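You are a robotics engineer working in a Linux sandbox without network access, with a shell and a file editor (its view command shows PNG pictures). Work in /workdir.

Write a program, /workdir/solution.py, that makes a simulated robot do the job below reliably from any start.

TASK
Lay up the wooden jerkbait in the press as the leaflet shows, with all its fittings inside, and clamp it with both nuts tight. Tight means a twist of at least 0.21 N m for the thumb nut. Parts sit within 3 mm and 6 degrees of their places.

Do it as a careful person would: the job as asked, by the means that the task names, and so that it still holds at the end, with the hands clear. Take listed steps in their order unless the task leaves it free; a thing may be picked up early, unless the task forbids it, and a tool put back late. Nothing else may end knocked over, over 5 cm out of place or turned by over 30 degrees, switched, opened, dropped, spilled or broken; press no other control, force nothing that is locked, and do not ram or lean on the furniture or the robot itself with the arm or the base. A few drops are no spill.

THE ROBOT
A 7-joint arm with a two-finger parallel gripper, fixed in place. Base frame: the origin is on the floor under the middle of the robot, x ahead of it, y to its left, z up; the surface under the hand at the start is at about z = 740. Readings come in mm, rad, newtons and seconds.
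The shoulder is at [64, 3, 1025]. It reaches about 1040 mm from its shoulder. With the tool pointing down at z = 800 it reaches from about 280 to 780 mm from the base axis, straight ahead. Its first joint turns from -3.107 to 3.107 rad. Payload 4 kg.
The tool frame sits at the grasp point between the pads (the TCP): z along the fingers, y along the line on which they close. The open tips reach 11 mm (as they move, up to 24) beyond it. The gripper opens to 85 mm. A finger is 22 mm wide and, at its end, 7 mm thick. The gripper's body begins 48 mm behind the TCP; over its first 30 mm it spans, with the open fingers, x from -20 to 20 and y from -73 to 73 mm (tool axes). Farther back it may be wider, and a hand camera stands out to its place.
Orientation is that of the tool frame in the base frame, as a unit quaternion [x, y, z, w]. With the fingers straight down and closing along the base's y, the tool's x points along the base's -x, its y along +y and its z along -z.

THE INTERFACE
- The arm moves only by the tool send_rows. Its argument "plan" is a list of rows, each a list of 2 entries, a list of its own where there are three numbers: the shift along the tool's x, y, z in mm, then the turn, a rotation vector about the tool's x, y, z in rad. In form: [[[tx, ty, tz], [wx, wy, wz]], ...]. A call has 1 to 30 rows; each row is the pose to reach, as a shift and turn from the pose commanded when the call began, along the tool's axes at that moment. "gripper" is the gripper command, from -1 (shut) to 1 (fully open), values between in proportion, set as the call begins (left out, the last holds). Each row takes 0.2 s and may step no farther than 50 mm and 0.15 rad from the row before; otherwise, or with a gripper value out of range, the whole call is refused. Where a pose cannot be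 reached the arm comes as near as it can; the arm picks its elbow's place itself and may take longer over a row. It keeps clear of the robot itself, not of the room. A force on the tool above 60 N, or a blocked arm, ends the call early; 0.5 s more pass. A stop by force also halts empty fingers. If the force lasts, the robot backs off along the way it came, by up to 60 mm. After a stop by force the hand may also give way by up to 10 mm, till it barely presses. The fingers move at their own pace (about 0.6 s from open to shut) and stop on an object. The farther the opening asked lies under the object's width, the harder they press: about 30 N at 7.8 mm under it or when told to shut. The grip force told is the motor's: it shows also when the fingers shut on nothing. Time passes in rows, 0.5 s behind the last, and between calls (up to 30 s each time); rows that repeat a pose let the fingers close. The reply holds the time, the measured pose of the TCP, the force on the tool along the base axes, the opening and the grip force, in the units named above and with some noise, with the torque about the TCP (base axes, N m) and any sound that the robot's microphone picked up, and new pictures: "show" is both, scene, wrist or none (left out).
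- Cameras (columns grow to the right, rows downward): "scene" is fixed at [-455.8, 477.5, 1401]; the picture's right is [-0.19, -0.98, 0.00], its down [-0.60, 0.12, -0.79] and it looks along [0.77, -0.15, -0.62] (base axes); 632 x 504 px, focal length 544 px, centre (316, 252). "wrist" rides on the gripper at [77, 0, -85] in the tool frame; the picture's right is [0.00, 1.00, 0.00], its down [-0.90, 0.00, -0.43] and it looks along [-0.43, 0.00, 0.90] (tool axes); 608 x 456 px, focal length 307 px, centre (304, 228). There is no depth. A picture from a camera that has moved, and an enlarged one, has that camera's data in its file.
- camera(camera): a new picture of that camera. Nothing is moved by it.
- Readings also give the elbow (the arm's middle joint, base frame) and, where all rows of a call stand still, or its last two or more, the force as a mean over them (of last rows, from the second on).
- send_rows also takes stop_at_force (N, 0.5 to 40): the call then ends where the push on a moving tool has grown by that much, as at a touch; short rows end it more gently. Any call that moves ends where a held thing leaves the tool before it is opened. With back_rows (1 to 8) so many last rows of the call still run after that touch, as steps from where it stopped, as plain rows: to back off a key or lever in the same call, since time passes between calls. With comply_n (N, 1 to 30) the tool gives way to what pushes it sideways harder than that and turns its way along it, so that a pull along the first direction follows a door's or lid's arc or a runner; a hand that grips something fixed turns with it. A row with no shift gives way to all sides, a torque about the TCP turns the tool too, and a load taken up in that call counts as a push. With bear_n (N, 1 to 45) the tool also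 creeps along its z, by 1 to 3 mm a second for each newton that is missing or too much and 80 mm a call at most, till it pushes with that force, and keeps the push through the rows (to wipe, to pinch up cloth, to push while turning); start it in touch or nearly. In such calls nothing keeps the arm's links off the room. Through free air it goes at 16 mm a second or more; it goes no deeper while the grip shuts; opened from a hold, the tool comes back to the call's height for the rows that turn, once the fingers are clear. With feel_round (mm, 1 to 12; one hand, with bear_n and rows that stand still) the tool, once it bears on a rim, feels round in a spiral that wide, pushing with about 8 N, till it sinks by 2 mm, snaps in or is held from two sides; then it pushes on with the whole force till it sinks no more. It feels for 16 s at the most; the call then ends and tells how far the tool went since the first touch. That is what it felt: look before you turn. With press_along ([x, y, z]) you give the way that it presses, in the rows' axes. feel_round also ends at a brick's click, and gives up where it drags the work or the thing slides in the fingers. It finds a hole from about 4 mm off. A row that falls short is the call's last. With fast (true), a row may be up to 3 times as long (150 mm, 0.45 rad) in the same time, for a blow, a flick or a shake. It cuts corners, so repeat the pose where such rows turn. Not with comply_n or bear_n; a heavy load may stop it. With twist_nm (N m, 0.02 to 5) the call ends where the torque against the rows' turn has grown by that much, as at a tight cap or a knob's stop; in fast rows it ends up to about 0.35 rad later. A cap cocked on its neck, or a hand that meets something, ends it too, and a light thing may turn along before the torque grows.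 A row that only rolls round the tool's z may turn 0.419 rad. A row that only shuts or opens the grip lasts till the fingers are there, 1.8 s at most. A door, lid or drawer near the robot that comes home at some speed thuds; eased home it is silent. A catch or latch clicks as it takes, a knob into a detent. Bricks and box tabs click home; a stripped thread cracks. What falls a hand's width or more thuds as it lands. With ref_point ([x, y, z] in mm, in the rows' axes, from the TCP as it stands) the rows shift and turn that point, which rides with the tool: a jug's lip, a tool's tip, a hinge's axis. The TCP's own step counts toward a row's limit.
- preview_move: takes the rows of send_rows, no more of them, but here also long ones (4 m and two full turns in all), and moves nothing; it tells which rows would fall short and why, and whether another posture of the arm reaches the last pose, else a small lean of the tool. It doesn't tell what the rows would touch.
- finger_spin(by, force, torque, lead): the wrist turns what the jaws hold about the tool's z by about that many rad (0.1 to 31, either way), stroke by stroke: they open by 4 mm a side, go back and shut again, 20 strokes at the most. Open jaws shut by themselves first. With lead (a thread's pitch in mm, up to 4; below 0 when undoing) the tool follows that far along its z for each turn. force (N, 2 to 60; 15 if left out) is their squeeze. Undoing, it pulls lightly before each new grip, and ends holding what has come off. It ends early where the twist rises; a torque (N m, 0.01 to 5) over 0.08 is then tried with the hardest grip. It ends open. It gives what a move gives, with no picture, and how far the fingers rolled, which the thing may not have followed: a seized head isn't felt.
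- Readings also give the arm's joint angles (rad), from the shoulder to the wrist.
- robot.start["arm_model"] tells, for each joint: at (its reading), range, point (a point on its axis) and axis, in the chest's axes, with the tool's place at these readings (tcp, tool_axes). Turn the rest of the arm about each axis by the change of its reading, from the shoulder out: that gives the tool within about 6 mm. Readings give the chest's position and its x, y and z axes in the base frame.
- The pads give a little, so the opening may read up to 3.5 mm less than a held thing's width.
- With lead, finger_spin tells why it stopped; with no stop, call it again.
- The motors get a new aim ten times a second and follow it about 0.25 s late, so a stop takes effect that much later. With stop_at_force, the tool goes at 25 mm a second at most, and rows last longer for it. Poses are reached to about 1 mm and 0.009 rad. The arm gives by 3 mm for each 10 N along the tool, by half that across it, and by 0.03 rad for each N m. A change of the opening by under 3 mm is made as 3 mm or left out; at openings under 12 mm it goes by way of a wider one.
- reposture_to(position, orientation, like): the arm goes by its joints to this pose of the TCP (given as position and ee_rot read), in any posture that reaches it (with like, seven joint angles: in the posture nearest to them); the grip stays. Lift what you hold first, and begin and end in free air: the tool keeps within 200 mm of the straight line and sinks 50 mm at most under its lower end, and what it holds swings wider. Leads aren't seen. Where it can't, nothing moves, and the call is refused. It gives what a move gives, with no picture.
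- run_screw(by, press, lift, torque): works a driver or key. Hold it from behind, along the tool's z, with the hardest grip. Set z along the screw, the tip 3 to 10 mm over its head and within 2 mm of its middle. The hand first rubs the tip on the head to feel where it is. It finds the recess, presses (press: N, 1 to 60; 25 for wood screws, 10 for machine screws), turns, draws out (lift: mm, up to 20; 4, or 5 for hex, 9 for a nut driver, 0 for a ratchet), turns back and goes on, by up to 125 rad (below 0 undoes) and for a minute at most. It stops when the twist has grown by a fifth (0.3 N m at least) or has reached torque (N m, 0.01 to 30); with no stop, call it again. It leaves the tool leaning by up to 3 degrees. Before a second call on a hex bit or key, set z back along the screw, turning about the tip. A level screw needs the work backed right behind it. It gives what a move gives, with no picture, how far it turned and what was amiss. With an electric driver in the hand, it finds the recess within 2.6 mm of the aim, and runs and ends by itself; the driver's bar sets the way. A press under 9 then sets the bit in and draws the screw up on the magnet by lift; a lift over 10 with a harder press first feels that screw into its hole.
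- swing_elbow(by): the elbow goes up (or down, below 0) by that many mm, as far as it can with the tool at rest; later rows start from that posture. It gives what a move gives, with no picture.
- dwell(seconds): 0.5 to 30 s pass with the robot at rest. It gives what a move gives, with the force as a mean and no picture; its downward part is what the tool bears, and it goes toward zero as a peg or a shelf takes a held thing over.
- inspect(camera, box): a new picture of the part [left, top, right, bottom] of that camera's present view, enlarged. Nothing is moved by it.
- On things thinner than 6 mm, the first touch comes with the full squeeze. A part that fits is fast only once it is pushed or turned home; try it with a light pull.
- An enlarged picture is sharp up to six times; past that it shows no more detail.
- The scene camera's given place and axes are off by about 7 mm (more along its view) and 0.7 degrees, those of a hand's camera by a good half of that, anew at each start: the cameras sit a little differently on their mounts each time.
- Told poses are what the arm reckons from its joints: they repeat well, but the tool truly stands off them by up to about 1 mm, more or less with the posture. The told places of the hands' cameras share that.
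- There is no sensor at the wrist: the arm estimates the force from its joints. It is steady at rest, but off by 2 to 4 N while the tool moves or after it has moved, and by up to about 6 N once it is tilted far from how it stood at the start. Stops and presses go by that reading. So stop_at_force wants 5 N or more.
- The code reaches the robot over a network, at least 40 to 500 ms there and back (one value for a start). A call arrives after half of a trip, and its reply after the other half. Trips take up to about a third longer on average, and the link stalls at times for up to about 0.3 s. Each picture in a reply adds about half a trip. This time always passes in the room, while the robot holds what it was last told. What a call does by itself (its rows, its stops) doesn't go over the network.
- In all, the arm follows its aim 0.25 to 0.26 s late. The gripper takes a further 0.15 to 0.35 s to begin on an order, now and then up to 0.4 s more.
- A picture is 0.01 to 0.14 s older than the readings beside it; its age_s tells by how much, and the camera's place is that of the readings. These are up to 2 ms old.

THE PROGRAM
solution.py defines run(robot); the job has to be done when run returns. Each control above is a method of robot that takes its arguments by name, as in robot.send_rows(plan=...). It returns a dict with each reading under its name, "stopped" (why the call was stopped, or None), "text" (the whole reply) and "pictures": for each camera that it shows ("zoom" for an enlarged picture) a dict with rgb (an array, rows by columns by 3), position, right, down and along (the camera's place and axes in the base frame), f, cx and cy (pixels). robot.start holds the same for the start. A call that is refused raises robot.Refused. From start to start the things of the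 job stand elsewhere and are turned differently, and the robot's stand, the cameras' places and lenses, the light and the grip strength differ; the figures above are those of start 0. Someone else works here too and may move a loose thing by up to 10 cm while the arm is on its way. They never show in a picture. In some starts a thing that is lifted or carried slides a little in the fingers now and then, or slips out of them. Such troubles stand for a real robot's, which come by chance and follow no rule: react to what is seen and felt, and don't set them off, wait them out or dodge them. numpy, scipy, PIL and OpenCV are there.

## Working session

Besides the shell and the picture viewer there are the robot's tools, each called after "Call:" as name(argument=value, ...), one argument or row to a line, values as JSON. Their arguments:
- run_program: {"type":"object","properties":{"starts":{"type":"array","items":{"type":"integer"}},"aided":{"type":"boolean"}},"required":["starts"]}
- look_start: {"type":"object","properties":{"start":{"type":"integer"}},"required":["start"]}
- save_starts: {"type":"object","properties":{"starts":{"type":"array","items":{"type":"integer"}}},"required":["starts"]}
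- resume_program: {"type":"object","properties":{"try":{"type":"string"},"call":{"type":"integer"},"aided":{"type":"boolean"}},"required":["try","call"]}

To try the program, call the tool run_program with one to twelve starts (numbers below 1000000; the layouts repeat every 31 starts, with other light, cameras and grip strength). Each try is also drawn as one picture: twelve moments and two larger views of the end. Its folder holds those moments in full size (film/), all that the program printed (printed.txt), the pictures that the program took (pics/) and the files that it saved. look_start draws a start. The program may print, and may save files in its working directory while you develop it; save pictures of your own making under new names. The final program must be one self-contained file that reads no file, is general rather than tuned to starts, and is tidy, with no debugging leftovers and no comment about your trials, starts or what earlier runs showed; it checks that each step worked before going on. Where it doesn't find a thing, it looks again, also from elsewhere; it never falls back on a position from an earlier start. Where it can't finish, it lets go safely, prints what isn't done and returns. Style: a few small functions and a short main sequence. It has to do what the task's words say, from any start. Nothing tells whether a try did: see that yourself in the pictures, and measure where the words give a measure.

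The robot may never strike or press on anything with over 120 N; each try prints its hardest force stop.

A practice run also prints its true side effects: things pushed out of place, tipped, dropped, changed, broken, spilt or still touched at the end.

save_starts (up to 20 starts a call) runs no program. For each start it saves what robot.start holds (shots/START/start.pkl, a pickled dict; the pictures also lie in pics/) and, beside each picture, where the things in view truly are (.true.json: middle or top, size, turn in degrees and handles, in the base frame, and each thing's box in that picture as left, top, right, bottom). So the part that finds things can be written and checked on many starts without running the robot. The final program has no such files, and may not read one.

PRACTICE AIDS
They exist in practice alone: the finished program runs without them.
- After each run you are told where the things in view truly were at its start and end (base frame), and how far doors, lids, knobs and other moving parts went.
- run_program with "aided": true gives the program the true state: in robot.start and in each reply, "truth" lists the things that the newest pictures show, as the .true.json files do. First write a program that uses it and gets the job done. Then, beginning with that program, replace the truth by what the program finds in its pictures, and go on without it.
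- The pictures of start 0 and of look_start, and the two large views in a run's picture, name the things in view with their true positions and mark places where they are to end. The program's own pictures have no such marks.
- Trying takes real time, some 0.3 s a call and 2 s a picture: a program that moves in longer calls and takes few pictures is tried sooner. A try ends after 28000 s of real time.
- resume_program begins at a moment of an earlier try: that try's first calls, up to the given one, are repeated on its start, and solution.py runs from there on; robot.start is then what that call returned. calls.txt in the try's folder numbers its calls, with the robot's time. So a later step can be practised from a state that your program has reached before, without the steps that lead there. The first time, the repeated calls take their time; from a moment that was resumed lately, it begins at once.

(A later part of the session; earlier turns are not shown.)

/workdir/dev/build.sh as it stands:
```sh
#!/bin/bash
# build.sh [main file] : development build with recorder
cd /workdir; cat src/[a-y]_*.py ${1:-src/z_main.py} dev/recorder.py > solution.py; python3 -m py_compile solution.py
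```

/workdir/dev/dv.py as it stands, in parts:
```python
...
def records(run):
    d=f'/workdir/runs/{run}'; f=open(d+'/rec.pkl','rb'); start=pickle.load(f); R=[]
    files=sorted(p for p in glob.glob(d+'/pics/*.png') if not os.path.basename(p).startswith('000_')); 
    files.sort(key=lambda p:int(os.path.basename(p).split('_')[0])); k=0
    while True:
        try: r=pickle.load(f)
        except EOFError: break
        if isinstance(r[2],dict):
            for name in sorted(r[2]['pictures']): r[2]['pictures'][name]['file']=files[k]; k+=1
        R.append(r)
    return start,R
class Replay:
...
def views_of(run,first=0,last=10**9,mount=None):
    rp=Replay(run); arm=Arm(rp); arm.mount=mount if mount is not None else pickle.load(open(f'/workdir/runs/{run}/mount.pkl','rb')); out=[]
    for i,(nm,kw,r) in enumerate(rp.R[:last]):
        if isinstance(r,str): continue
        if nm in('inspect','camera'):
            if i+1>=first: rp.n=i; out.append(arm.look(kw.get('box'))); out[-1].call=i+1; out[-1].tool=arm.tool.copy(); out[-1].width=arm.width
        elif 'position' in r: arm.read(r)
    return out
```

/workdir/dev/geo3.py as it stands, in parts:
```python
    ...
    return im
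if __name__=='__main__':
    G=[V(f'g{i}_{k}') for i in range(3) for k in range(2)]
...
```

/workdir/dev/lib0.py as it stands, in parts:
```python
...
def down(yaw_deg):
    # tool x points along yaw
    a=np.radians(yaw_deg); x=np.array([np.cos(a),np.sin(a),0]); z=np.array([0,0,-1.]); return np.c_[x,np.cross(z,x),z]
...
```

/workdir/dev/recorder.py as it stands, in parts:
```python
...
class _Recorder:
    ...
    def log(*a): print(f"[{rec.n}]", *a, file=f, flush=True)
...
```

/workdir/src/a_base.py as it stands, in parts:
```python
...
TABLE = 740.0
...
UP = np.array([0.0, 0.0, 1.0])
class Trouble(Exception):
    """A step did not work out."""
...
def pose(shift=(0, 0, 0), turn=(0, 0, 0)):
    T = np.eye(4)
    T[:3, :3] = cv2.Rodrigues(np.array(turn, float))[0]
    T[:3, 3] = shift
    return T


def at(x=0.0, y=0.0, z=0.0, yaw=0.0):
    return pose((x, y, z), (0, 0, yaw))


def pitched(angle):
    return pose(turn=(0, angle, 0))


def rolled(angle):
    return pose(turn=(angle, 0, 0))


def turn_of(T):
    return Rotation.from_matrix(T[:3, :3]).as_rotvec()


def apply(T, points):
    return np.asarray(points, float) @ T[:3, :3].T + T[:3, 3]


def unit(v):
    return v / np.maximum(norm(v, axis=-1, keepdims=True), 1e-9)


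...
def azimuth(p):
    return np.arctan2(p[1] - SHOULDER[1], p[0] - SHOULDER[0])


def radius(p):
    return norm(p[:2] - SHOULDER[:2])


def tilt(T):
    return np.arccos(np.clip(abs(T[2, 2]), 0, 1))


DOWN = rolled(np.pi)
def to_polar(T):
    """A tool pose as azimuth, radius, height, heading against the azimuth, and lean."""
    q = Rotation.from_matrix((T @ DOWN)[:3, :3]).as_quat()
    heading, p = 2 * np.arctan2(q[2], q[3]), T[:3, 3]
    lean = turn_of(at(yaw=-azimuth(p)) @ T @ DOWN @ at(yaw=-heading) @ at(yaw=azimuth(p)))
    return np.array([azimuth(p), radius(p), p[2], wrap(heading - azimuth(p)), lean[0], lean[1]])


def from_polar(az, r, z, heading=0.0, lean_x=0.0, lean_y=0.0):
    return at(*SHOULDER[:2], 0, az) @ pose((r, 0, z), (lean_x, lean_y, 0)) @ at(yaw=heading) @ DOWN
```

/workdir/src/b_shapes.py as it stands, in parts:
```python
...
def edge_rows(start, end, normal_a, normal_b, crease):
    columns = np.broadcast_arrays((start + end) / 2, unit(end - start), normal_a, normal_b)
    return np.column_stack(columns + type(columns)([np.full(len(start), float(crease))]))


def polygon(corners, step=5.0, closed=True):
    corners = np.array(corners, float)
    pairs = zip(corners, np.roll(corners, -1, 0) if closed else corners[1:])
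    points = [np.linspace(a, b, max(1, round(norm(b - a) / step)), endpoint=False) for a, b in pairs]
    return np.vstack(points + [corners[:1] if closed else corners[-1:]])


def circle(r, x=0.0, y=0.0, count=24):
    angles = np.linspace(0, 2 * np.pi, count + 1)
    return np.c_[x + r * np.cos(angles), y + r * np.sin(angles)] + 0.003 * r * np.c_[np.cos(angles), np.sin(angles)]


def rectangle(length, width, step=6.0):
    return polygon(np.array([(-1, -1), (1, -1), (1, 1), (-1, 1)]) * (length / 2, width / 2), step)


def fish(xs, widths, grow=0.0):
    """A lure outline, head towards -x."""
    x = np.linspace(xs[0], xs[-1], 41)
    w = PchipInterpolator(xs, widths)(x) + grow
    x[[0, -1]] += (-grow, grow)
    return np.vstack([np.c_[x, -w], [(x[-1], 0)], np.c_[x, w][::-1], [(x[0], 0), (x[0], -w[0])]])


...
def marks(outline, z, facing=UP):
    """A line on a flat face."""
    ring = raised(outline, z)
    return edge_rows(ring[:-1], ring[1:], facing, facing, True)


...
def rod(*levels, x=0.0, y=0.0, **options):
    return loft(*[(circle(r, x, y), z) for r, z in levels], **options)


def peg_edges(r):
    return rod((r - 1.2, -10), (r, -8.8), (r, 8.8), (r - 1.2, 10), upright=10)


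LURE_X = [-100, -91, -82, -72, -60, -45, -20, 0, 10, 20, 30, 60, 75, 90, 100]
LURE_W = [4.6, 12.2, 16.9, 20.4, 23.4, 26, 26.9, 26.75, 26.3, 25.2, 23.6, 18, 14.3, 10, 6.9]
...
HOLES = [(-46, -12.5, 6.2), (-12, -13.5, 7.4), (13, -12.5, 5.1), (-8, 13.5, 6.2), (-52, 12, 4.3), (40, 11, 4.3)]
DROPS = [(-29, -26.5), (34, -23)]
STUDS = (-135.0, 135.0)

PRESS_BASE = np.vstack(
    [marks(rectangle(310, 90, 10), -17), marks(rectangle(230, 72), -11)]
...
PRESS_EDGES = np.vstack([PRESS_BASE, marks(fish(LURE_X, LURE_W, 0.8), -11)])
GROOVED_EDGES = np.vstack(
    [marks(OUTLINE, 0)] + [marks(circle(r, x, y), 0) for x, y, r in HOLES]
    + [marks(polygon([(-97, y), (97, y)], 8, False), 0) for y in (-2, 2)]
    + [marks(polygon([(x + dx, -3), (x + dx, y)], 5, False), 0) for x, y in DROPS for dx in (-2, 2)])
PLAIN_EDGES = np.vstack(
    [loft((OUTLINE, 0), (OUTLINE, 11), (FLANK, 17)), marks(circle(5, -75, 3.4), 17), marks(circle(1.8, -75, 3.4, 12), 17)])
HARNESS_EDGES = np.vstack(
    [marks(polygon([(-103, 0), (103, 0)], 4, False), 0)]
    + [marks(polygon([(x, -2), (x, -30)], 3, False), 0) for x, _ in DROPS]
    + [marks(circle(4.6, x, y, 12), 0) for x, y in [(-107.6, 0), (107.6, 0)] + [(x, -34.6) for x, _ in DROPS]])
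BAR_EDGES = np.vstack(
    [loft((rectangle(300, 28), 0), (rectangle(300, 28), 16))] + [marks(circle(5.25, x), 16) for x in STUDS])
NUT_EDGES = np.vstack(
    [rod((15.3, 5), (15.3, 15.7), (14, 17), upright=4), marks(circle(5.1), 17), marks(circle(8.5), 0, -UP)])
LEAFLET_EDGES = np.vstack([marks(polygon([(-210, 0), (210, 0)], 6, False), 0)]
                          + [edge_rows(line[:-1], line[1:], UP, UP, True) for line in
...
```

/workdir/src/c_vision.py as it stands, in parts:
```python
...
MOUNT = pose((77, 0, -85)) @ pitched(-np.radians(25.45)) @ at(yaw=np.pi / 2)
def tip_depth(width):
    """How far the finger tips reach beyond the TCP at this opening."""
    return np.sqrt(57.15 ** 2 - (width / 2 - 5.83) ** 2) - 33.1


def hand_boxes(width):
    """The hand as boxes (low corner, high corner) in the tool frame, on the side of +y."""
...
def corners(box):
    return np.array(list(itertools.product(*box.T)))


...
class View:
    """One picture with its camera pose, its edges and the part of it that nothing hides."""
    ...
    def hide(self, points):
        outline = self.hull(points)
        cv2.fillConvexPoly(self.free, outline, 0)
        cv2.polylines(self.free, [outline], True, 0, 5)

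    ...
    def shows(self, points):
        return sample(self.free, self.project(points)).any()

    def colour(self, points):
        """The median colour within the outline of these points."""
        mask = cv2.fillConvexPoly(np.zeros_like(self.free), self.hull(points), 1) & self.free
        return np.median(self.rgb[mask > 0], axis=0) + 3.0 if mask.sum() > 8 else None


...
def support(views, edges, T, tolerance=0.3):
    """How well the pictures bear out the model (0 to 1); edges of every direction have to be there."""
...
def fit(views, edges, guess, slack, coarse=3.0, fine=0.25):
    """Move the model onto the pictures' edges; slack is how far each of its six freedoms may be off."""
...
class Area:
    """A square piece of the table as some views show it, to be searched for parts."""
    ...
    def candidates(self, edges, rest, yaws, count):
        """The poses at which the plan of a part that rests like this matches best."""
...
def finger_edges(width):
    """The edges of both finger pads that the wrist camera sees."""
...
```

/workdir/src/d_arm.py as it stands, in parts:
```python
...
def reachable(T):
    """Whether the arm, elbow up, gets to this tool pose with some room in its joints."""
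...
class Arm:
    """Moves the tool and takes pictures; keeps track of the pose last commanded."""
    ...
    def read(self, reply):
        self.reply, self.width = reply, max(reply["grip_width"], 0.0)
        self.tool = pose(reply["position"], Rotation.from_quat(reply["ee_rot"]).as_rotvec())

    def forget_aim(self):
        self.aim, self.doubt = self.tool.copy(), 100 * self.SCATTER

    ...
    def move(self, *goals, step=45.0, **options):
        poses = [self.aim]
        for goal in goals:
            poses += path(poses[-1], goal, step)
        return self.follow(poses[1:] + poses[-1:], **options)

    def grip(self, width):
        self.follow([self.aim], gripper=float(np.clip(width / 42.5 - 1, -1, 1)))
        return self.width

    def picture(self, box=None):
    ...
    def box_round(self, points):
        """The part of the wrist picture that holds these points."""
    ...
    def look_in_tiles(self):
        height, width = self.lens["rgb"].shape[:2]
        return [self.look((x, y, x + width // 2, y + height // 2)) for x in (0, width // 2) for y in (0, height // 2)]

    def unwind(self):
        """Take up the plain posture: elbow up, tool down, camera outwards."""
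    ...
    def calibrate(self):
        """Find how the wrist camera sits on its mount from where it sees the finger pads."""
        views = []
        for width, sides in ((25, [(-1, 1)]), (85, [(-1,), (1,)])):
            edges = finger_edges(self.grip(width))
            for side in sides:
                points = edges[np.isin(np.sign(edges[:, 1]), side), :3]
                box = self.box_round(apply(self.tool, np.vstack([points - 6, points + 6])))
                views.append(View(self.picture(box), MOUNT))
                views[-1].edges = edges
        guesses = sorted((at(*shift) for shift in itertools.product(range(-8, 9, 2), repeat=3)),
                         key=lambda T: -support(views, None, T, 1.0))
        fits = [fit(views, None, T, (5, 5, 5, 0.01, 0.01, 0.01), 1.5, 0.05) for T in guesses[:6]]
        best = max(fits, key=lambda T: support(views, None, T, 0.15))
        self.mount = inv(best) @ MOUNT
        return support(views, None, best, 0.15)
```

View /workdir/dev/t1.png

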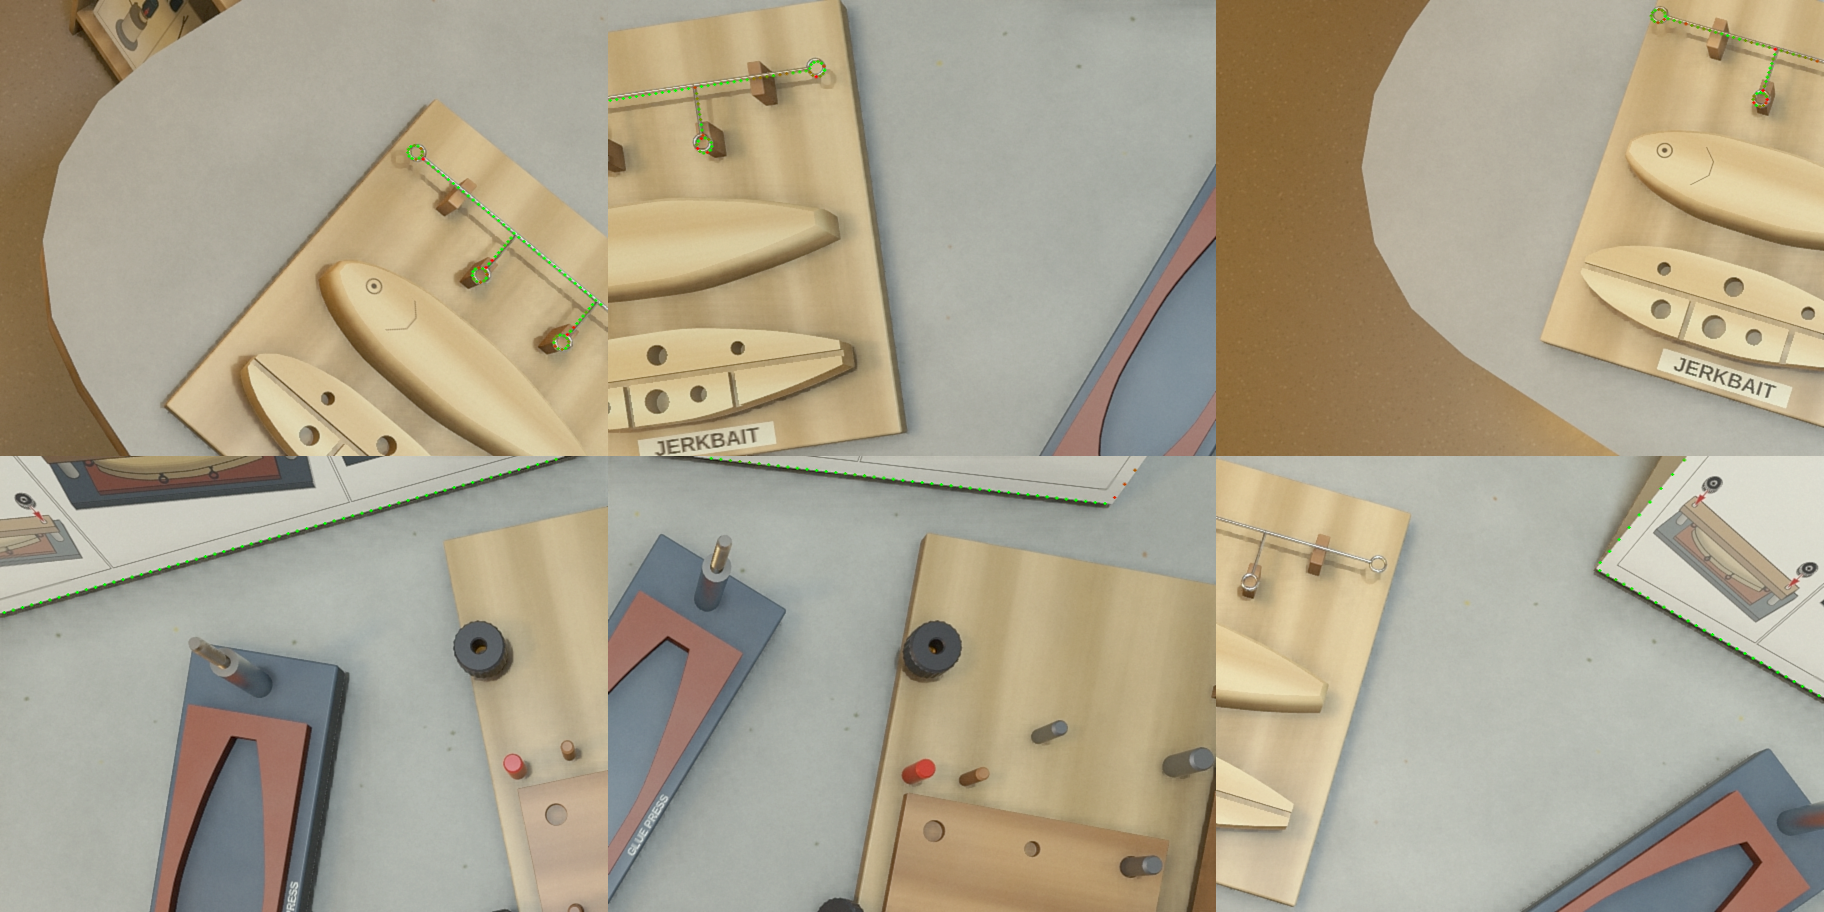

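```bash
cd /workdir
python3 - <<'E'
p='src/b_shapes.py'; s=open(p).read()
s=s.replace('''    columns = np.broadcast_arrays((start + end) / 2, unit(end - start), normal_a, normal_b)
    return np.column_stack(columns + type(columns)([np.full(len(start), float(crease))]))''','''    columns = np.broadcast_arrays((start + end) / 2, unit(end - start), normal_a, normal_b)
    return np.column_stack([*columns, np.full(len(start), float(crease))])''')
s=s.replace('''    angles = np.linspace(0, 2 * np.pi, count + 1)
    return np.c_[x + r * np.cos(angles), y + r * np.sin(angles)] + 0.003 * r * np.c_[np.cos(angles), np.sin(angles)]''','''    angles = np.linspace(0, 2 * np.pi, count + 1)
    return (x, y) + r / np.cos(np.pi / count) ** 0.8 * np.c_[np.cos(angles), np.sin(angles)]''')
i=s.index('HARNESS_EDGES'); j=s.index('BAR_EDGES')
s=s[:i]+'''HARNESS_EDGES = np.vstack(
    [marks(polygon([(-102, side), (102, side)], 5, False), 0) for side in (-1, 1)]
    + [marks(polygon([(x + side, -2), (x + side, -29)], 4, False), 0) for x, _ in DROPS for side in (-1, 1)]
    + [marks(circle(r, x, y, 12), 0) for r in (3.6, 5.6)
       for x, y in [(-107.6, 0), (107.6, 0)] + [(x, -34.6) for x, _ in DROPS]])
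'''+s[j:]
i=s.index('PRESS_BASE = '); j=s.index('GROOVED_EDGES')
s=s[:i]+'''PLATE_EDGES = np.vstack([marks(rectangle(310, 90, 10), -17), marks(rectangle(230, 72), -11)]
                        + [rod((4, 33), (4, 40), (3, 41), x=x, upright=6, skip=[0, 1]) for x in STUDS])
FRAME_EDGES = np.vstack([PLATE_EDGES] + [rod((8, -17), (8, 17), x=x, upright=6, skip=[0]) for x in STUDS])
PRESS_EDGES = np.vstack([FRAME_EDGES, marks(fish(LURE_X, LURE_W, 0.8), -11)])
'''+s[j:]
i=s.index('LEAFLET_EDGES')
s=s[:i]+'''LEAFLET_FOOT = marks(polygon([(-210, 0), (210, 0)], 6, False), 0)
LEAFLET_EDGES = np.vstack([LEAFLET_FOOT] + [edge_rows(side[:-1], side[1:], UP, UP, True) for side in
                                            [np.linspace((x, 0, 0), (x, 141, 265), 40) for x in (-210, 210)]])
LEAFLET_SHEET = np.vstack([np.linspace((x, 0, 0), (x, 141, 265), 20) for x in range(-210, 211, 15)])


'''
open(p,'w').write(s)
p='src/d_arm.py'; s=open(p).read()
i=s.index('        views = []\n        for width, sides'); j=s.index('        guesses = sorted')
s=s[:i]+'''        views = []
        for width in (42, 64, 85):
            edges = finger_edges(self.grip(width))
            for side in (-1, 1):
                points = edges[edges[:, 1] * side > 0, :3]
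                box = self.box_round(apply(self.tool, np.vstack([points - 6, points + 6])))
                views.append(View(self.picture(box), MOUNT))
                views[-1].edges = edges
'''+s[j:]
s=s.replace('''        self.mount = inv(best) @ MOUNT
        return support(views, None, best, 0.15)''','''        self.mount = inv(best) @ MOUNT
        log("calibration", support(views, None, best, 0.15), best[:3, 3], turn_of(best) * 1000)''')
open(p,'w').write(s)
E
cat > src/e_parts.py <<'E'
# ---------------------------------------------------------------- the parts

def turns(count, span=2 * np.pi):
    return np.arange(count) * span / count


class Part:
    """A thing on the table: its shape, how it may rest, how to hold it and where it belongs."""

    symmetric = False   # about its own z axis
    cell = 2.0          # mm, in the search for it
    slack = (8, 8, 5, 0.05, 0.08, 0.1)
    slide = (3, 0.3, 3, 0.005, 0.08, 0.005)
    tint = None         # log of red over green

    def __init__(self, name, edges, heights, width=0.0, holds=(), floor=0.0, host=None, seat=at(), entry=0.0):
        self.name, self.edges, self.points = name, edges, edges[:, :3]
        self.rests = [(at(z=TABLE + z), turns(180)) for z in heights]
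        self.width = width      # between the fingers
        self.holds = holds      # points to aim the fingers at
        self.floor = floor      # how low the finger tips may go
        self.host, self.seat = host, seat
        self.entry = entry      # how far above its seat it starts to go in
        self.landmarks = host and host.edges
        self.pose, self.placed = None, False

    def seats(self):
        return [self.seat]

    def approaches(self):
        """Turns of the tool against the part, with a straight one first."""
        return [at(yaw=yaw) @ DOWN @ pitched(a) for yaw in (0, np.pi) for a in (0, 0.15, -0.15, 0.3, -0.3, 0.42, 0.52)]

    def fits_directly(self, grasp):
        return True

    def showing(self):
        """The edges that can be seen once it is in place."""
        return self.edges


class Harness(Part):
    slide = (3, 0.3, 1, 0.3, 0.08, 0.005)

    def seats(self):
        return [rolled(-a) for a in np.arange(0, 0.6, 0.1)]

    def approaches(self):
        return [at(yaw=yaw) @ DOWN @ rolled(a) @ pitched(b)
                for yaw in (0, np.pi) for a in np.arange(-0.6, 0.61, 0.1) for b in (0, 0.15)]


class Bar(Part):
    def seats(self):
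        return [self.seat, self.seat @ at(yaw=np.pi)]


class Round(Part):
    """A part that is the same all round, and may have fallen over."""

    symmetric, cell = True, 1.0
    slack = (4, 4, 4, 0.15, 0.15, 0.001)
    slide = (0.7, 0.3, 1.5, 0.005, 0.08, 0.001)

    def seats(self):
        return [self.seat @ at(yaw=yaw) for yaw in turns(24)]

    def approaches(self):
        uphill = np.arctan2(self.pose[2, 1], self.pose[2, 0])
        if tilt(self.pose) < 0.25:
            return [at(yaw=yaw) @ DOWN @ pitched(a) for yaw in turns(24) for a in (0, 0.12, 0.25, 0.4)]
        return [at(yaw=uphill + yaw) @ DOWN @ pitched(a) for yaw in (0, np.pi) for a in np.arange(-0.5, 1.15, 0.1)]


class Peg(Round):
    def __init__(self, name, r, tint, host, hole):
        super().__init__(name, peg_edges(r), (), 2 * r, [(0, 0, 5)], 1.5, host, at(*hole[:2]), 10)
        self.tint, self.bottom = tint, -10
        self.rests = ([(at(z=TABLE + z + 10), [0]) for z in (0, 9, 15)]
                      + [(at(z=TABLE + z + r) @ pitched(np.pi / 2), turns(12, np.pi)) for z in (0, 9, 18, 32)]
                      + [(at(z=TABLE + z + 9) @ pitched(0.9), turns(16)) for z in (0, 9)])

    def fits_directly(self, grasp):
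        return tilt(grasp) < 0.42

    def showing(self):
        return self.edges[self.points[:, 2] > 1]


class Nut(Round):
    def __init__(self, name, host, x):
        super().__init__(name, NUT_EDGES, (), 30.6, [(0, 0, 11)], 5.5, host, at(x, 0, 33), 8)
        self.tint, self.bottom, self.landmarks = 0.03, 0, PLATE_EDGES
        self.rests = ([(at(z=TABLE + z), [0]) for z in (0, 9, 15)]
                      + [(at(z=TABLE + z + 14) @ pitched(a) @ at(z=-9), turns(16)) for z in (0, 9) for a in (0.5, 1, 1.57)])

    def fits_directly(self, grasp):
        return tilt(grasp) < 0.06


def bill_of_parts():
    """The press, and the parts in the order of the leaflet."""
    press = Part("press", PRESS_EDGES, [32])
    grooved = Part("grooved half", GROOVED_EDGES, [24], 53.6, [(x, 0, -5) for x in (-10, -25, 0)], -9.5, press, entry=6)
    harness = Harness("wire harness", HARNESS_EDGES, [22, 8], 2, [(x, 0, 0) for x in (2, -46, 50)], -2.2, grooved, entry=3)
    pegs = [Peg(name, hole[2] - gap, tint, grooved, hole) for (name, gap, tint), hole in zip(
        [("medium weight", 0.4, 0.08), ("large weight", 0.4, 0.08), ("small weight", 0.4, 0.1),
         ("rattle", 0.4, 1.2), ("head dowel", 0.3, 0.52), ("tail dowel", 0.3, 0.52)], HOLES)]
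    plain = Part("plain half", PLAIN_EDGES, [7], 53.6, [(x, 0, 7) for x in (-5, 0, -10)], 2.5, grooved, entry=10)
    bar = Bar("clamp bar", BAR_EDGES, [13], 28, [(x, 0, 9) for x in (62, -62, 75, -75, 45, -45)], 3, press, at(z=17), 24)
    bar.landmarks = FRAME_EDGES
    nuts = [Nut(f"{end} nut", press, x) for end, x in zip(("head", "tail"), STUDS)]
    return press, [grooved, harness, *pegs, plain, bar, *nuts]


def likeness(part, views, T, tolerance=0.3, edges=None):
    """How much the pictures look like this part at this pose."""
    edges = part.edges if edges is None else edges
    score = support(views, edges, T, tolerance)
    if part.tint is not None and score > 0.25:
        colours = [c for c in (view.colour(apply(T, (edges[:, :3] + edges[:, :3].mean(0)) / 2)) for view in views) if c is not None]
        red, green, _ = np.median(colours, axis=0) if colours else (1, 1, 1)
        score -= max(abs(np.log(red / green) - part.tint) - 0.1 - 0.15 * part.tint, 0)
    return score


def sightings(part, area):
    """Fitted poses of the part within the area, each with its score."""
    guesses = [(T, [view for view in area.views if view.shows(apply(T, part.points[::7]))])
               for rest, yaws in part.rests for T in area.candidates(part.edges, rest, yaws, 20)]
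    guesses.sort(key=lambda guess: -likeness(part, guess[1], guess[0], part.cell))
    for T, views in guesses[:12 if part.symmetric else 6]:
        T = fit(views, part.edges, T, part.slack, 2 * part.cell)
        yield likeness(part, views, T, 0.25 * part.cell) * (1 if len(views) > 1 else 0.7), T


def clearance(tool, width, obstacles):
    """How far the hand stays from the nearest of these points."""
    points = apply(inv(tool), obstacles[norm(obstacles - tool[:3, 3], axis=1) < 330])
    points[:, 1] = abs(points[:, 1])
    boxes = hand_boxes(width)
    boxes[:2, 0, 1] = 0
    outside = np.maximum(boxes[:, :1] - points, points - boxes[:, 1:])
    return (norm(np.maximum(outside, 0), axis=2) + np.minimum(outside.max(2), 0)).min(initial=99)


def lowest_finger(tool, width):
    """The height of the lowest point of the finger tips, whose corners are rounded by 5 mm."""
    centres = [(x, y, tip_depth(width) - 5) for x in (-6, 6) for y in (-width / 2 - 5, width / 2 + 5)]
    return apply(tool, centres)[:, 2].min() - 5


def lowest_body(tool):
    return min(apply(tool, corners(box) * (1, side, 1))[:, 2].min() for box in hand_boxes(40)[3:] for side in (1, -1))


def grasps(part):
    """Tool poses in the part's frame, each as deep as the part and what it lies on allow."""
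    width = max(part.width - 1.6, 0)
    ground = apply(part.pose, part.points)[:, 2].min()
    for hold, turn in itertools.product(part.holds, part.approaches()):
        fallen = part.symmetric and tilt(turn) > 0.42
        grasp = at(*hold) @ turn @ at(-2.5 * fallen, 0, 8 - tip_depth(width))
        tool = part.pose @ grasp
        if isinstance(part, Harness):
            back = 8 + part.floor
        else:
            floor = part.bottom + 3 if fallen else part.floor
            back = max((floor - lowest_finger(grasp, width)) / -grasp[2, 2],
                       (ground + 0.7 - lowest_finger(tool, width)) / max(-tool[2, 2], 0.1))
        if tool[2, 2] < -0.4 and back < 7.5:
            yield grasp @ at(z=-back)


E
cat > src/f_job.py <<'E'
# ---------------------------------------------------------------- the job

FOUND = 0.45     # the least score that counts as seeing a part
HOVER = 75.0     # how far back the tool looks at its target
CARRY = TABLE + 150


class Bench:
    """The arm and all that it knows about the table."""

    def __init__(self, robot):
        self.arm = Arm(robot)
        self.press, self.parts = bill_of_parts()
        self.leaflet = np.empty((0, 3))
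        self.held = self.grasp = None
        eye = robot.start["pictures"]["scene"]
        self.middle = eye["position"] + eye["along"] * (TABLE - eye["position"][2]) / eye["along"][2]

    # ------------------------------------------------------------ finding

    def look_down_on(self, spots):
        """Sharp pictures of the table from above each (azimuth, radius)."""
        views = []
        for az, r in spots:
            self.travel(from_polar(az, np.clip(r - 90, 400, 610), TABLE + 275) @ pitched(0.5 if r > 640 else 0.42))
            views += self.arm.look_in_tiles()
        return views

    def sweep(self, shift=0.0):
        az = azimuth(self.middle) + shift
        return self.look_down_on([(az + turn, r) for turn, r in
                                  [(0.87, 660), (0.44, 620), (0, 580), (-0.38, 600), (-0.77, 580)]])

    def look_round(self, centre, spread):
        az, r = azimuth(centre), radius(centre)
        return self.look_down_on([(az - spread / r, r + spread), (az + spread / r, r + spread), (az, r - spread)])

    def search(self, parts, views, centre, reach):
        """Give each of the parts the best place among the views that no other part has."""
        areas = {cell: Area(views, centre, reach + 100 * (cell > 1), cell) for cell in {part.cell for part in parts}}
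        found = [(score, T, part) for part in parts for score, T in sightings(part, areas[part.cell])]
        for score, T, part in sorted(found, key=lambda entry: -entry[0]):
            if part.pose is None and score > FOUND and not self.taken(part, T):
                part.pose = T
                log("found", part.name, round(score, 2), T[:3, 3], tilt(T))

    def taken(self, part, T):
        return any(other.pose is not None and other.symmetric == part.symmetric and other is not self.press
                   and norm(other.pose[:3, 3] - T[:3, 3]) < 12 for other in self.parts if other.placed <= part.symmetric)

    def find(self, part, near):
        """Look for a part from above where it was, then farther round, then all over the table."""
        part.pose = None
        for look, centre, reach in [(lambda: self.look_round(near, 50), near, 200),
                                    (lambda: self.look_round(near, 130), near, 330),
                                    (lambda: self.sweep(0.15), self.middle, 520)]:
            self.search([part], look(), centre, reach)
            if part.pose is not None:
                return
        raise Trouble(f"I can't find the {part.name}")

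    def survey(self):
        views = self.sweep()
        self.search([self.press] + [part for part in self.parts if not part.symmetric], views, self.middle, 520)
        if self.press.pose is None:
            self.find(self.press, self.middle)
        self.find_leaflet(views)
        bar = next(part for part in self.parts if isinstance(part, Bar))
        if bar.pose is None:
            self.find(bar, self.middle)
        self.fittings = bar.pose[:3, 3] + 110 * unit(self.press.pose[:3, 3] - bar.pose[:3, 3])
        views = views[8:] + self.look_round(self.fittings, 60)
        self.search([part for part in self.parts if part.symmetric], views, self.fittings, 280)

    def find_leaflet(self, views):
        """The leaflet stands behind the press, and the hand has to stay off it."""
        az, r = azimuth(self.press.pose[:3, 3]), radius(self.press.pose[:3, 3])
        area = Area(views, from_polar(az, r + 200, 0)[:3, 3], 330, 2.0)
        guesses = area.candidates(LEAFLET_FOOT, at(z=TABLE), az - np.pi / 2 + np.arange(-0.7, 0.7, 0.015), 6)
        fits = [fit(views, LEAFLET_EDGES, T, (15, 10, 1, 0.001, 0.001, 0.05), 10) for T in guesses]
        score, T = max(((support(views, LEAFLET_EDGES, T, 0.5), T) for T in fits), key=lambda pair: pair[0])
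        log("leaflet", score, T[:3, 3])
        if score > FOUND:
            self.leaflet = apply(T, LEAFLET_SHEET)

    # ------------------------------------------------------------ planning

    def obstacles(self, but):
        return np.vstack([self.leaflet] + [apply(part.pose, part.points) for part in [self.press] + self.parts
                                           if part.pose is not None and part not in but])

    def cost(self, tool, width, obstacles):
        """How awkward it is to work at this tool pose; infinite if it can't be done."""
        if not all(reachable(T) for T in (tool, at(z=15) @ tool, tool @ at(z=-HOVER))) or lowest_body(tool) < TABLE + 20:
            return np.inf
        gap = clearance(tool, width, obstacles)
        if gap < 0.3:
            return np.inf
        heading = abs(to_polar(tool)[3])
        return 4 * tilt(tool) + 0.1 * heading + 2 * max(heading - 2.2, 0) + 6 / (gap + 1)

    def best_seat(self, part, grasp, seats):
        obstacles = self.obstacles([part, part.host] if part.host is not self.press else [part])
        if not part.symmetric:
            obstacles = self.leaflet
        return min(((self.cost(seat @ grasp, part.width + 5, obstacles), seat) for seat in seats), key=lambda pair: pair[0])

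    def choose_grasp(self, part, refused):
        """The easiest grasp, counting how it will do at the press."""
        obstacles = self.obstacles([part])
        options = [(self.cost(part.pose @ grasp, self.opening(part), obstacles) + 0.01 * norm(grasp[:2, 3] - part.holds[0][:2])
                    + 3 * sum(norm(turn_of(inv(T) @ part.pose @ grasp)) < 0.4 for T in refused), grasp) for grasp in grasps(part)]
        options = sorted((option for option in options if option[0] < np.inf), key=lambda option: option[0])
        seats = [part.host.pose @ seat for seat in part.seats()]

        def total(option):
            cost, grasp = option
            if part.symmetric:
                return cost + 2 * tilt(grasp) + 3 * (not part.fits_directly(grasp))
            return cost + self.best_seat(part, grasp, seats)[0]

        best = min(options, key=total, default=None)
        if best is None or total(best) == np.inf:
            raise Trouble(f"I can't get at the {part.name}")
        return best[1]

    @staticmethod
    def opening(part):
        return max(part.width + (9 if part.symmetric else 12), 14)

    # ------------------------------------------------------------ moving

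    def travel(self, goal):
        """Up, across in a straight line over everything on the table, and down."""
        ends = []
        for T in (self.arm.aim, goal):
            up = at(z=max(CARRY - T[2, 3], 0)) @ T
            while not reachable(up) and radius(up[:3, 3]) > 450:
                up = from_polar(*(to_polar(up) - (0, 15, 0, 0, 0, 0)))
            ends.append(up)
        if norm(goal[:3, 3] - self.arm.aim[:3, 3]) < 170 and norm(turn_of(inv(goal) @ self.arm.aim)) < 0.3:
            ends = []
        stop = self.arm.move(*ends, goal)
        if stop:
            raise Trouble(stop)

    def watch(self, points, zoom=1.5):
        centre = points.mean(0)
        return self.arm.look(self.arm.box_round(np.vstack([centre + (points - centre) * zoom, centre - 18, centre + 18])))

    def watch_from_two_sides(self, tool, points, zoom=1.5):
        """Two pictures of these points, from either side of the way in to the tool pose."""
        stands = [tool @ at(x, y, -HOVER) for x, y in [(-15, 65), (-15, -65), (0, 0), (-75, 0), (0, 35), (0, -35)]]
        stands = [T for T in stands if reachable(T) and clearance(T, 85, self.leaflet) > 15] or [tool @ at(z=-HOVER)]
        pair = max(itertools.combinations_with_replacement(stands, 2), key=lambda pair: norm(pair[0] - pair[1]))
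        views = []
        for T in sorted(pair, key=lambda T: norm(T - self.arm.aim)):
            self.travel(T)
            views.append(self.watch(points, zoom))
            self.mask_load(views[-1])
        return views

    def mask_load(self, view):
        if self.held and not isinstance(self.held, Harness):
            centre = self.held.points.mean(0)
            body = self.held.points + 1.5 * unit(self.held.points - centre)
            view.hide(apply(self.arm.tool @ inv(self.grasp), body))

    def settle(self, part, views, edges=None):
        """Correct where a part is thought to be; False if the views don't show it there."""
        edges = part.edges if edges is None else edges
        fits = [fit(views, edges, part.pose, part.slack, coarse) for coarse in (1.0, 2.5 * part.cell)]
        score, T = max(((likeness(part, views, T, edges=edges), T) for T in fits), key=lambda pair: pair[0])
        log("  settle", part.name, round(score, 2), "shift", T[:3, 3] - part.pose[:3, 3], "at", T[:3, 3], "tilt", round(tilt(T), 3))
        if score > FOUND:
            part.pose = T
        return score > FOUND

    def lower(self, tool, force, step=1.5):
        """Go gently to the pose; returns how far short of it the tool was stopped."""
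        stop = self.arm.move(tool, step=step, stop_at_force=force)
        short = (inv(self.arm.tool) @ tool)[2, 3]
        log("  lower", stop, "short", round(short, 2), self.arm.reply["force"])
        return short if stop else 0.0

    # ------------------------------------------------------------ picking

    def pick(self, part, refused):
        arm = self.arm
        grasp = self.choose_grasp(part, refused)
        log("pick", part.name, to_polar(part.pose @ grasp), "grasp", grasp[:3, 3], tilt(grasp))
        arm.grip(self.opening(part) if part.symmetric else 85)
        views = self.watch_from_two_sides(part.pose @ grasp, apply(part.pose, part.points))
        if not self.settle(part, views):
            self.find(part, part.pose[:3, 3])
            return False
        top = apply(inv(grasp), part.points)
        above = tip_depth(part.width) - top[abs(top[:, 0]) < 25, 2].min() + 8
        arm.move(part.pose @ grasp @ at(z=-HOVER), part.pose @ grasp @ at(z=-above), gripper=self.opening(part) / 42.5 - 1)
        views.append(self.watch(apply(part.pose, part.points)))
        if likeness(part, views[-1:], part.pose, 1.0) < 0.25 or not self.settle(part, views):
            arm.move(arm.aim @ at(z=-HOVER))
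            self.find(part, part.pose[:3, 3])
            return False
        tool = part.pose @ grasp
        arm.move(tool @ at(z=-above))
        if self.lower(tool, 8, 3) > 3:
            refused.append(tool)
            arm.move(arm.aim @ at(z=-HOVER))
            return False
        self.held, self.grasp = part, inv(part.pose) @ arm.tool
        self.grasp[:3, 3] -= self.grasp[:3, 1] * (self.grasp[:3, 3] @ self.grasp[:3, 1])
        arm.grip(0)
        log("  width", arm.width, arm.reply["finger_force"])
        stop = arm.move(at(z=15) @ tool, at(z=15) @ tool @ at(z=-50), step=15)
        log("  lifted", stop, arm.width)
        return self.holds()

    def holds(self, view=None):
        """Check that the part is still between the fingers, and see how it sits there now."""
        part, arm = self.held, self.arm
        T = arm.tool @ inv(self.grasp)
        view = view or self.watch(apply(T, part.points))
        T = arm.tool @ inv(self.grasp)
        T = fit([view], part.edges, T, part.slide) if not part.symmetric else self.fit_round(view, part)
        score = likeness(part, [view], T)
        log("  in hand", round(score, 2), "width", arm.width, "moved", (inv(arm.tool) @ T)[:3, 3] - inv(self.grasp)[:3, 3],
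            turn_of(inv(arm.tool) @ T @ self.grasp) * 1000)
        if abs(arm.width - (part.width - 1.5)) > 2.5:
            return False
        self.grasp = inv(T) @ arm.tool
        return True

    def fit_round(self, view, part):
        spin = at(yaw=np.arctan2(self.grasp[1, 1], self.grasp[0, 1]) - np.pi / 2)
        T = self.arm.tool @ inv(self.grasp) @ spin
        return fit([view], part.edges, T, part.slide) @ inv(spin)

    def let_go(self):
        part, arm = self.held, self.arm
        part.pose = arm.tool @ inv(self.grasp)
        arm.grip(max(part.width + 5, 13))
        self.held = None
        arm.move(arm.aim @ at(z=-15), arm.aim @ at(z=-HOVER), step=15)

    # ------------------------------------------------------------ placing

    def place(self, part):
        arm, host = self.arm, part.host
        _, seat = self.best_seat(part, self.grasp, [host.pose @ seat for seat in part.seats()])
        seat = inv(host.pose) @ seat
        log("place", part.name, to_polar(host.pose @ seat @ self.grasp))

        def tool(height):
            return host.pose @ at(z=height) @ seat @ self.grasp

        target = apply(host.pose @ seat, part.points)
        views = self.watch_from_two_sides(tool(part.entry), target, 4 if part.symmetric else 1.5)
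        if not self.settle(host, views, part.landmarks):
            raise Trouble("host moved")
        arm.move(tool(part.entry + HOVER), tool(part.entry + 8))
        views.append(self.watch(np.vstack([target, apply(arm.tool @ inv(self.grasp), part.points)])))
        self.holds(views[-1])
        self.mask_load(views[-1])
        self.settle(host, views, part.landmarks)
        arm.move(tool(part.entry + 3))
        if isinstance(part, Harness):
            self.lower(tool(0.6 - lowest_finger(seat @ self.grasp, 0)), 6, 1)
        elif isinstance(part, Nut):
            self.lower(tool(0), 6, 1)
            return self.tighten(part)
        else:
            self.lower(tool(-0.5), 12)
        self.let_go()

    def tighten(self, nut):
        arm = self.arm
        for _ in range(3):
            arm.read(arm.robot.finger_spin(by=31, lead=1.25, torque=0.3))
            log(arm.reply["text"])
        arm.forget_aim()
        self.held = None
        arm.move(arm.aim @ at(z=-HOVER))

    def check(self, part):
        host = part.host
        seat = min((host.pose @ seat for seat in part.seats()), key=lambda T: norm(T - part.pose))
        part.pose = seat
        views = self.watch_from_two_sides(self.arm.aim @ at(z=HOVER), apply(seat, part.points), 3 if part.symmetric else 1.2)
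        self.settle(host, views, part.landmarks)
        seat = min((host.pose @ seat for seat in part.seats()), key=lambda T: norm(T - part.pose))
        self.settle(part, views, part.showing())
        error = inv(seat) @ part.pose
        log("CHECK", part.name, error[:3, 3], np.degrees(turn_of(error)))
        part.placed = True


E
cat > src/z_main.py <<'E'
def run(robot):
    bench = Bench(robot)
    bench.arm.unwind()
    bench.travel(from_polar(azimuth(bench.middle), 440, TABLE + 260))
    bench.arm.calibrate()
    bench.survey()
    for part in bench.parts:
        refused = []
        for attempt in range(3):
            if part.pose is None:
                bench.find(part, bench.fittings)
            if bench.pick(part, refused):
                break
            bench.held = None
        bench.place(part)
        bench.check(part)
E
dev/build.sh
```

```text
(no output)
```

Call:
run_program(
  starts=[2,14],
  aided=true,
)

```text
start 2: the program ran to its end; ended at 49 s after 51 calls; force stops 0; side effects: none; picture: runs/014_start2/film.png
truly, at the start (base frame, mm): glue press middle [330.0, 357.0, 777.0], turned 29.0 degrees; grooved lure half middle [78.0, 528.0, 757.0], turned -51.0 degrees; wire harness middle [197.0, 623.0, 762.0], turned -51.0 degrees; large lead weight middle [576.0, -9.0, 761.0], turned -46.0 degrees; medium lead weight middle [546.0, 146.0, 759.0], turned 118.0 degrees; small lead weight middle [465.0, 96.0, 759.0], turned -106.0 degrees; red rattle middle [614.0, 93.0, 759.0], turned 132.0 degrees; beech dowel middle [620.0, 138.0, 759.0], turned 127.0 degrees; beech dowel middle [711.0, 109.0, 759.0], turned -42.0 degrees; plain lure half middle [141.0, 578.0, 757.0], turned -51.0 degrees;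 clamp bar middle [644.0, -30.0, 763.0], turned 42.0 degrees; thumb nut middle [662.0, 107.0, 757.0], turned -132.0 degrees; thumb nut middle [643.0, 189.0, 757.0], turned -107.0 degrees; jerkbait board middle [144.0, 581.0, 750.0], turned -51.0 degrees; jerkbait leaflet middle [606.0, 588.0, 873.0], turned -56.0 degrees
truly, at the end (base frame, mm): glue press middle [330.0, 357.0, 777.0], turned 29.0 degrees; large lead weight middle [576.0, -9.0, 761.0], turned -46.0 degrees; medium lead weight middle [546.0, 146.0, 759.0], turned 118.0 degrees; small lead weight middle [465.0, 96.0, 759.0], turned -106.0 degrees; red rattle middle [614.0, 93.0, 759.0], turned 132.0 degrees; beech dowel middle [620.0, 138.0, 759.0], turned 127.0 degrees; beech dowel middle [711.0, 109.0, 759.0], turned -42.0 degrees; plain lure half middle [141.0, 578.0, 757.0], turned -51.0 degrees; clamp bar middle [644.0, -30.0, 763.0], turned 42.0 degrees; thumb nut middle [662.0, 107.0, 757.0], turned -132.0 degrees; thumb nut middle [643.0, 189.0, 757.0], turned -107.0 degrees; weights board middle [613.0, 75.0, 747.0], turned -46.0 degrees
Traceback (most recent call last):
  File "solution.py", line 1015, in run
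    if bench.pick(part, refused):
       ~~~~~~~~~~^^^^^^^^^^^^^^^
  File "solution.py", line 896, in pick
    grasp = self.choose_grasp(part, refused)
  File "solution.py", line 830, in choose_grasp
    raise Trouble(f"I can't get at the {part.name}")
<run_path>.Trouble: I can't get at the grooved half
calls 51 cpu 30

start 14: the program ran to its end; ended at 60 s after 51 calls; force stops 0; side effects: none; picture: runs/014_start14/film.png
truly, at the start (base frame, mm): glue press middle [400.0, 390.0, 777.0], turned -115.0 degrees; grooved lure half middle [172.0, 492.0, 757.0], turned -43.0 degrees; wire harness middle [275.0, 603.0, 762.0], turned -43.0 degrees; large lead weight middle [745.0, 181.0, 759.0], turned 68.0 degrees; medium lead weight middle [621.0, 196.0, 759.0], turned -26.0 degrees; small lead weight middle [696.0, 190.0, 759.0], turned -138.0 degrees; red rattle middle [636.0, 277.0, 759.0], turned 112.0 degrees; beech dowel middle [533.0, 169.0, 759.0], turned -54.0 degrees; beech dowel middle [516.0, 138.0, 759.0], turned -92.0 degrees; plain lure half middle [226.0, 550.0, 757.0], turned -43.0 degrees; clamp bar middle [716.0, 46.0, 759.0], turned 129.0 degrees; thumb nut middle [653.0, 228.0, 757.0], turned -46.0 degrees; thumb nut middle [706.0, 149.0, 757.0], turned 48.0 degrees; jerkbait board middle [229.0, 554.0, 750.0], turned -43.0 degrees
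truly, at the end (base frame, mm): glue press middle [400.0, 390.0, 777.0], turned -115.0 degrees; grooved lure half middle [172.0, 492.0, 757.0], turned -43.0 degrees; wire harness middle [275.0, 603.0, 762.0], turned -43.0 degrees; large lead weight middle [745.0, 181.0, 759.0], turned 68.0 degrees; medium lead weight middle [621.0, 196.0, 759.0], turned -26.0 degrees; small lead weight middle [696.0, 190.0, 759.0], turned -138.0 degrees; red rattle middle [636.0, 277.0, 759.0], turned 112.0 degrees; beech dowel middle [533.0, 169.0, 759.0], turned -54.0 degrees; beech dowel middle [516.0, 138.0, 759.0], turned -92.0 degrees; plain lure half middle [226.0, 550.0, 757.0], turned -43.0 degrees; clamp bar middle [716.0, 46.0, 759.0], turned 129.0 degrees; thumb nut middle [653.0, 228.0, 757.0], turned -46.0 degrees; thumb nut middle [706.0, 149.0, 757.0], turned 48.0 degrees; weights board middle [665.0, 142.0, 747.0], turned -46.0 degrees
Traceback (most recent call last):
  File "solution.py", line 1015, in run
    if bench.pick(part, refused):
       ~~~~~~~~~~^^^^^^^^^^^^^^^
  File "solution.py", line 896, in pick
    grasp = self.choose_grasp(part, refused)
  File "solution.py", line 830, in choose_grasp
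    raise Trouble(f"I can't get at the {part.name}")
<run_path>.Trouble: I can't get at the grooved half
calls 51 cpu 30
```

```bash
cd /workdir; cat runs/014_start2/log.txt | head -16; python3 - <<'E'
p='src/e_parts.py'; s=open(p).read()
s=s.replace("    ground = apply(part.pose, part.points)[:, 2].min()\n","    ground = apply(part.pose, part.points)[:, 2].min() if part.symmetric else TABLE\n")
open(p,'w').write(s)
E
cat > dev/replay.py <<'E'
from dv import *
import dv
exec(open('/workdir/src/z_main.py').read(),dv.__dict__)
def replay(name,stop=None,first=0):
    rp=Replay(name,stop); dv.log=lambda *a: rp.n>=first and print(f'[{rp.n}]',*a)
    box={}; init=dv.Bench.__init__
    def grab(self,r): box['b']=self; init(self,r)
    dv.Bench.__init__=grab
    try: dv.run(rp)
    except rp.End as e: print(e)
    dv.Bench.__init__=init
    return box['b']
if __name__=='__main__':
    replay(sys.argv[1],None,int(sys.argv[2]) if len(sys.argv)>2 else 0)
E
cat > dev/t_plan.py <<'E'
from replay import *
b=replay(sys.argv[1],51,999)
for p in b.parts:
    t=time.time(); g=b.choose_grasp(p,[]); c,seat=b.best_seat(p,g,[p.host.pose@s for s in p.seats()]); print(p.name,to_polar(p.pose@g),g[:3,3],round(lowest_finger(g,p.width),1),round(c,2),to_polar(seat@g),round(time.time()-t,1)); p.pose=seat
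E
cd dev; python3 t_plan.py 014_start2
```

```text
[11] calibration 0.7946813973282678 [-2.32 -3.62  1.06] [ 1.54 -1.73  0.3 ]
[36] found grooved half 0.79 [ 77.81 528.02 765.27] 0.008663659101632092
[36] found press 0.74 [330.15 356.97 772.49] 0.006376329011003925
[36] found clamp bar 0.72 [645.52 -30.47 754.5 ] 0.02394919755129549
[36] found wire harness 0.71 [211.08 634.11 762.21] 0.009693769292217404
[36] found plain half 0.64 [140.5  578.34 748.18] 0.01075523323174849
[36] leaflet 0.6948222995741175 [528.28 534.96 743.03]
[51] found head dowel 0.63 [621.14 137.47 760.02] 0.0183395432590824
[51] found tail dowel 0.6 [712.14 108.34 759.89] 0.01773764996647733
[51] found rattle 0.59 [614.91  92.18 759.58] 0.026775165625238583
[51] found small weight 0.59 [465.96  96.3  759.14] 0.014521734666159646
[51] found medium weight 0.57 [546.66 146.1  759.51] 0.003468125469673114
[51] found head nut 0.55 [663.03 106.33 749.72] 0.039616415965449514
[51] found tail nut 0.53 [644.19 188.76 749.61] 0.02209617611427533
[51] found large weight 0.49 [577.15  -9.63 761.55] 0.018861849851588775
Traceback (most recent call last):
end
grooved half [  1.55 536.01 776.16  -2.45   0.01   0.  ] [-10.     0.    10.87] -9.2 0.13 [  0.93 438.52 783.39  -0.42   0.01   0.  ] 0.1
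wire harness [  1.33 650.7  783.77  -2.23   0.01   0.  ] [ 2.    0.   21.57] -2.3 0.13 [  0.92 449.51 794.06  -0.41   0.01   0.  ] 0.6
medium weight [  0.29 508.04 785.06  -0.03  -0.    -0.  ] [-0.    0.   25.54] 1.5 2.39 [  0.94 400.57 798.09   0.1    0.01   0.  ] 0.2
large weight [ -0.02 516.77 787.1   -0.77   0.    -0.02] [ 0.    0.   25.55] 1.5 2.33 [  0.9  431.36 798.    -0.13   0.01   0.  ] 0.2
small weight [  0.23 417.6  784.65   0.03  -0.     0.01] [-0.    0.   25.52] 1.5 2.45 [  0.89 454.92 797.9   -0.11   0.01   0.  ] 0.2
rattle [  0.17 561.93 785.11  -0.17  -0.01  -0.02] [ 0.    0.   25.54] 1.5 2.04 [  0.96 446.   798.14   1.13   0.01  -0.  ] 0.2
head dowel [  0.24 577.28 785.5   -0.24  -0.    -0.02] [ 0.    0.   25.49] 1.5 2.48 [  1.   406.02 798.19   0.04   0.01  -0.  ] 0.2
tail dowel [  0.17 660.86 785.38  -0.17  -0.02  -0.01] [ 0.    0.   25.49] 1.5 2.49 [  0.91 488.78 797.94   0.13   0.01   0.  ] 0.1
plain half [  1.44 587.15 771.1   -2.34   0.    -0.01] [-5.    0.   22.87] 2.8 0.13 [  0.93 443.1  795.38  -0.41   0.01   0.  ] 0.1
clamp bar [  0.02 631.13 781.07   0.72  -0.02  -0.02] [62.    0.   26.57] 3.1 0.12 [  0.87 505.15 815.9   -0.36   0.01   0.  ] 0.2
head nut [  0.18 611.25 778.58   0.09  -0.01  -0.04] [-0.    0.   28.89] 5.6 inf [  1.09 328.29 834.75  -0.31   0.01  -0.  ] 0.1
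tail nut [  0.31 613.32 778.5   -0.03  -0.01  -0.02] [ 0.    0.   28.89] 5.6 inf [  0.83 574.04 834.01  -1.62   0.01   0.  ] 0.2
```

```bash
cd /workdir; python3 - <<'E'
p='src/f_job.py'; s=open(p).read()
s=s.replace('''        obstacles = self.obstacles([part, part.host] if part.host is not self.press else [part])
        if not part.symmetric:
            obstacles = self.leaflet
''','''        obstacles = self.obstacles([part, part.host]) if isinstance(part, Peg) else self.leaflet
''')
s=s.replace('''        fits = [fit(views, edges, part.pose, part.slack, coarse) for coarse in (1.0, 2.5 * part.cell)]
        score, T = max(((likeness(part, views, T, edges=edges), T) for T in fits), key=lambda pair: pair[0])
''','''        score, T = refine(part, views, part.pose, edges)
''')
s=s.replace('''        edges = part.edges if edges is None else edges
        score, T = refine''','''        score, T = refine''')
open(p,'w').write(s)
p='src/e_parts.py'; s=open(p).read()
s=s.replace('''def sightings(''','''def levelled(T):
    return pose(T[:3, 3], turn_of(pose(turn=np.cross(T[:3, 2], UP)) @ T))


def refine(part, views, guess, edges=None):
    """The best score and pose near the guess; the part lies level unless the pictures say otherwise."""
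    edges = part.edges if edges is None else edges
    fits = [(0.0, fit(views, edges, guess, part.slack, coarse)) for coarse in (1.0, 2.5 * part.cell)]
    level = np.array(part.slack) * (1, 1, 1, 0.02, 0.02, 1)
    fits += [(0.04, fit(views, edges, levelled(T), level, 1.0)) for _, T in fits if T[2, 2] > 0.99]
    scored = [(likeness(part, views, T, edges=edges), bonus, T) for bonus, T in fits]
    score, _, T = max(scored, key=lambda entry: entry[0] + entry[1])
    return score, T


def sightings(''')
open(p,'w').write(s)
E
dev/build.sh; wc -l src/*.py
```

```text
   87 src/a_base.py
   99 src/b_shapes.py
  209 src/c_vision.py
  137 src/d_arm.py
  189 src/e_parts.py
  293 src/f_job.py
   16 src/z_main.py
 1030 total
```

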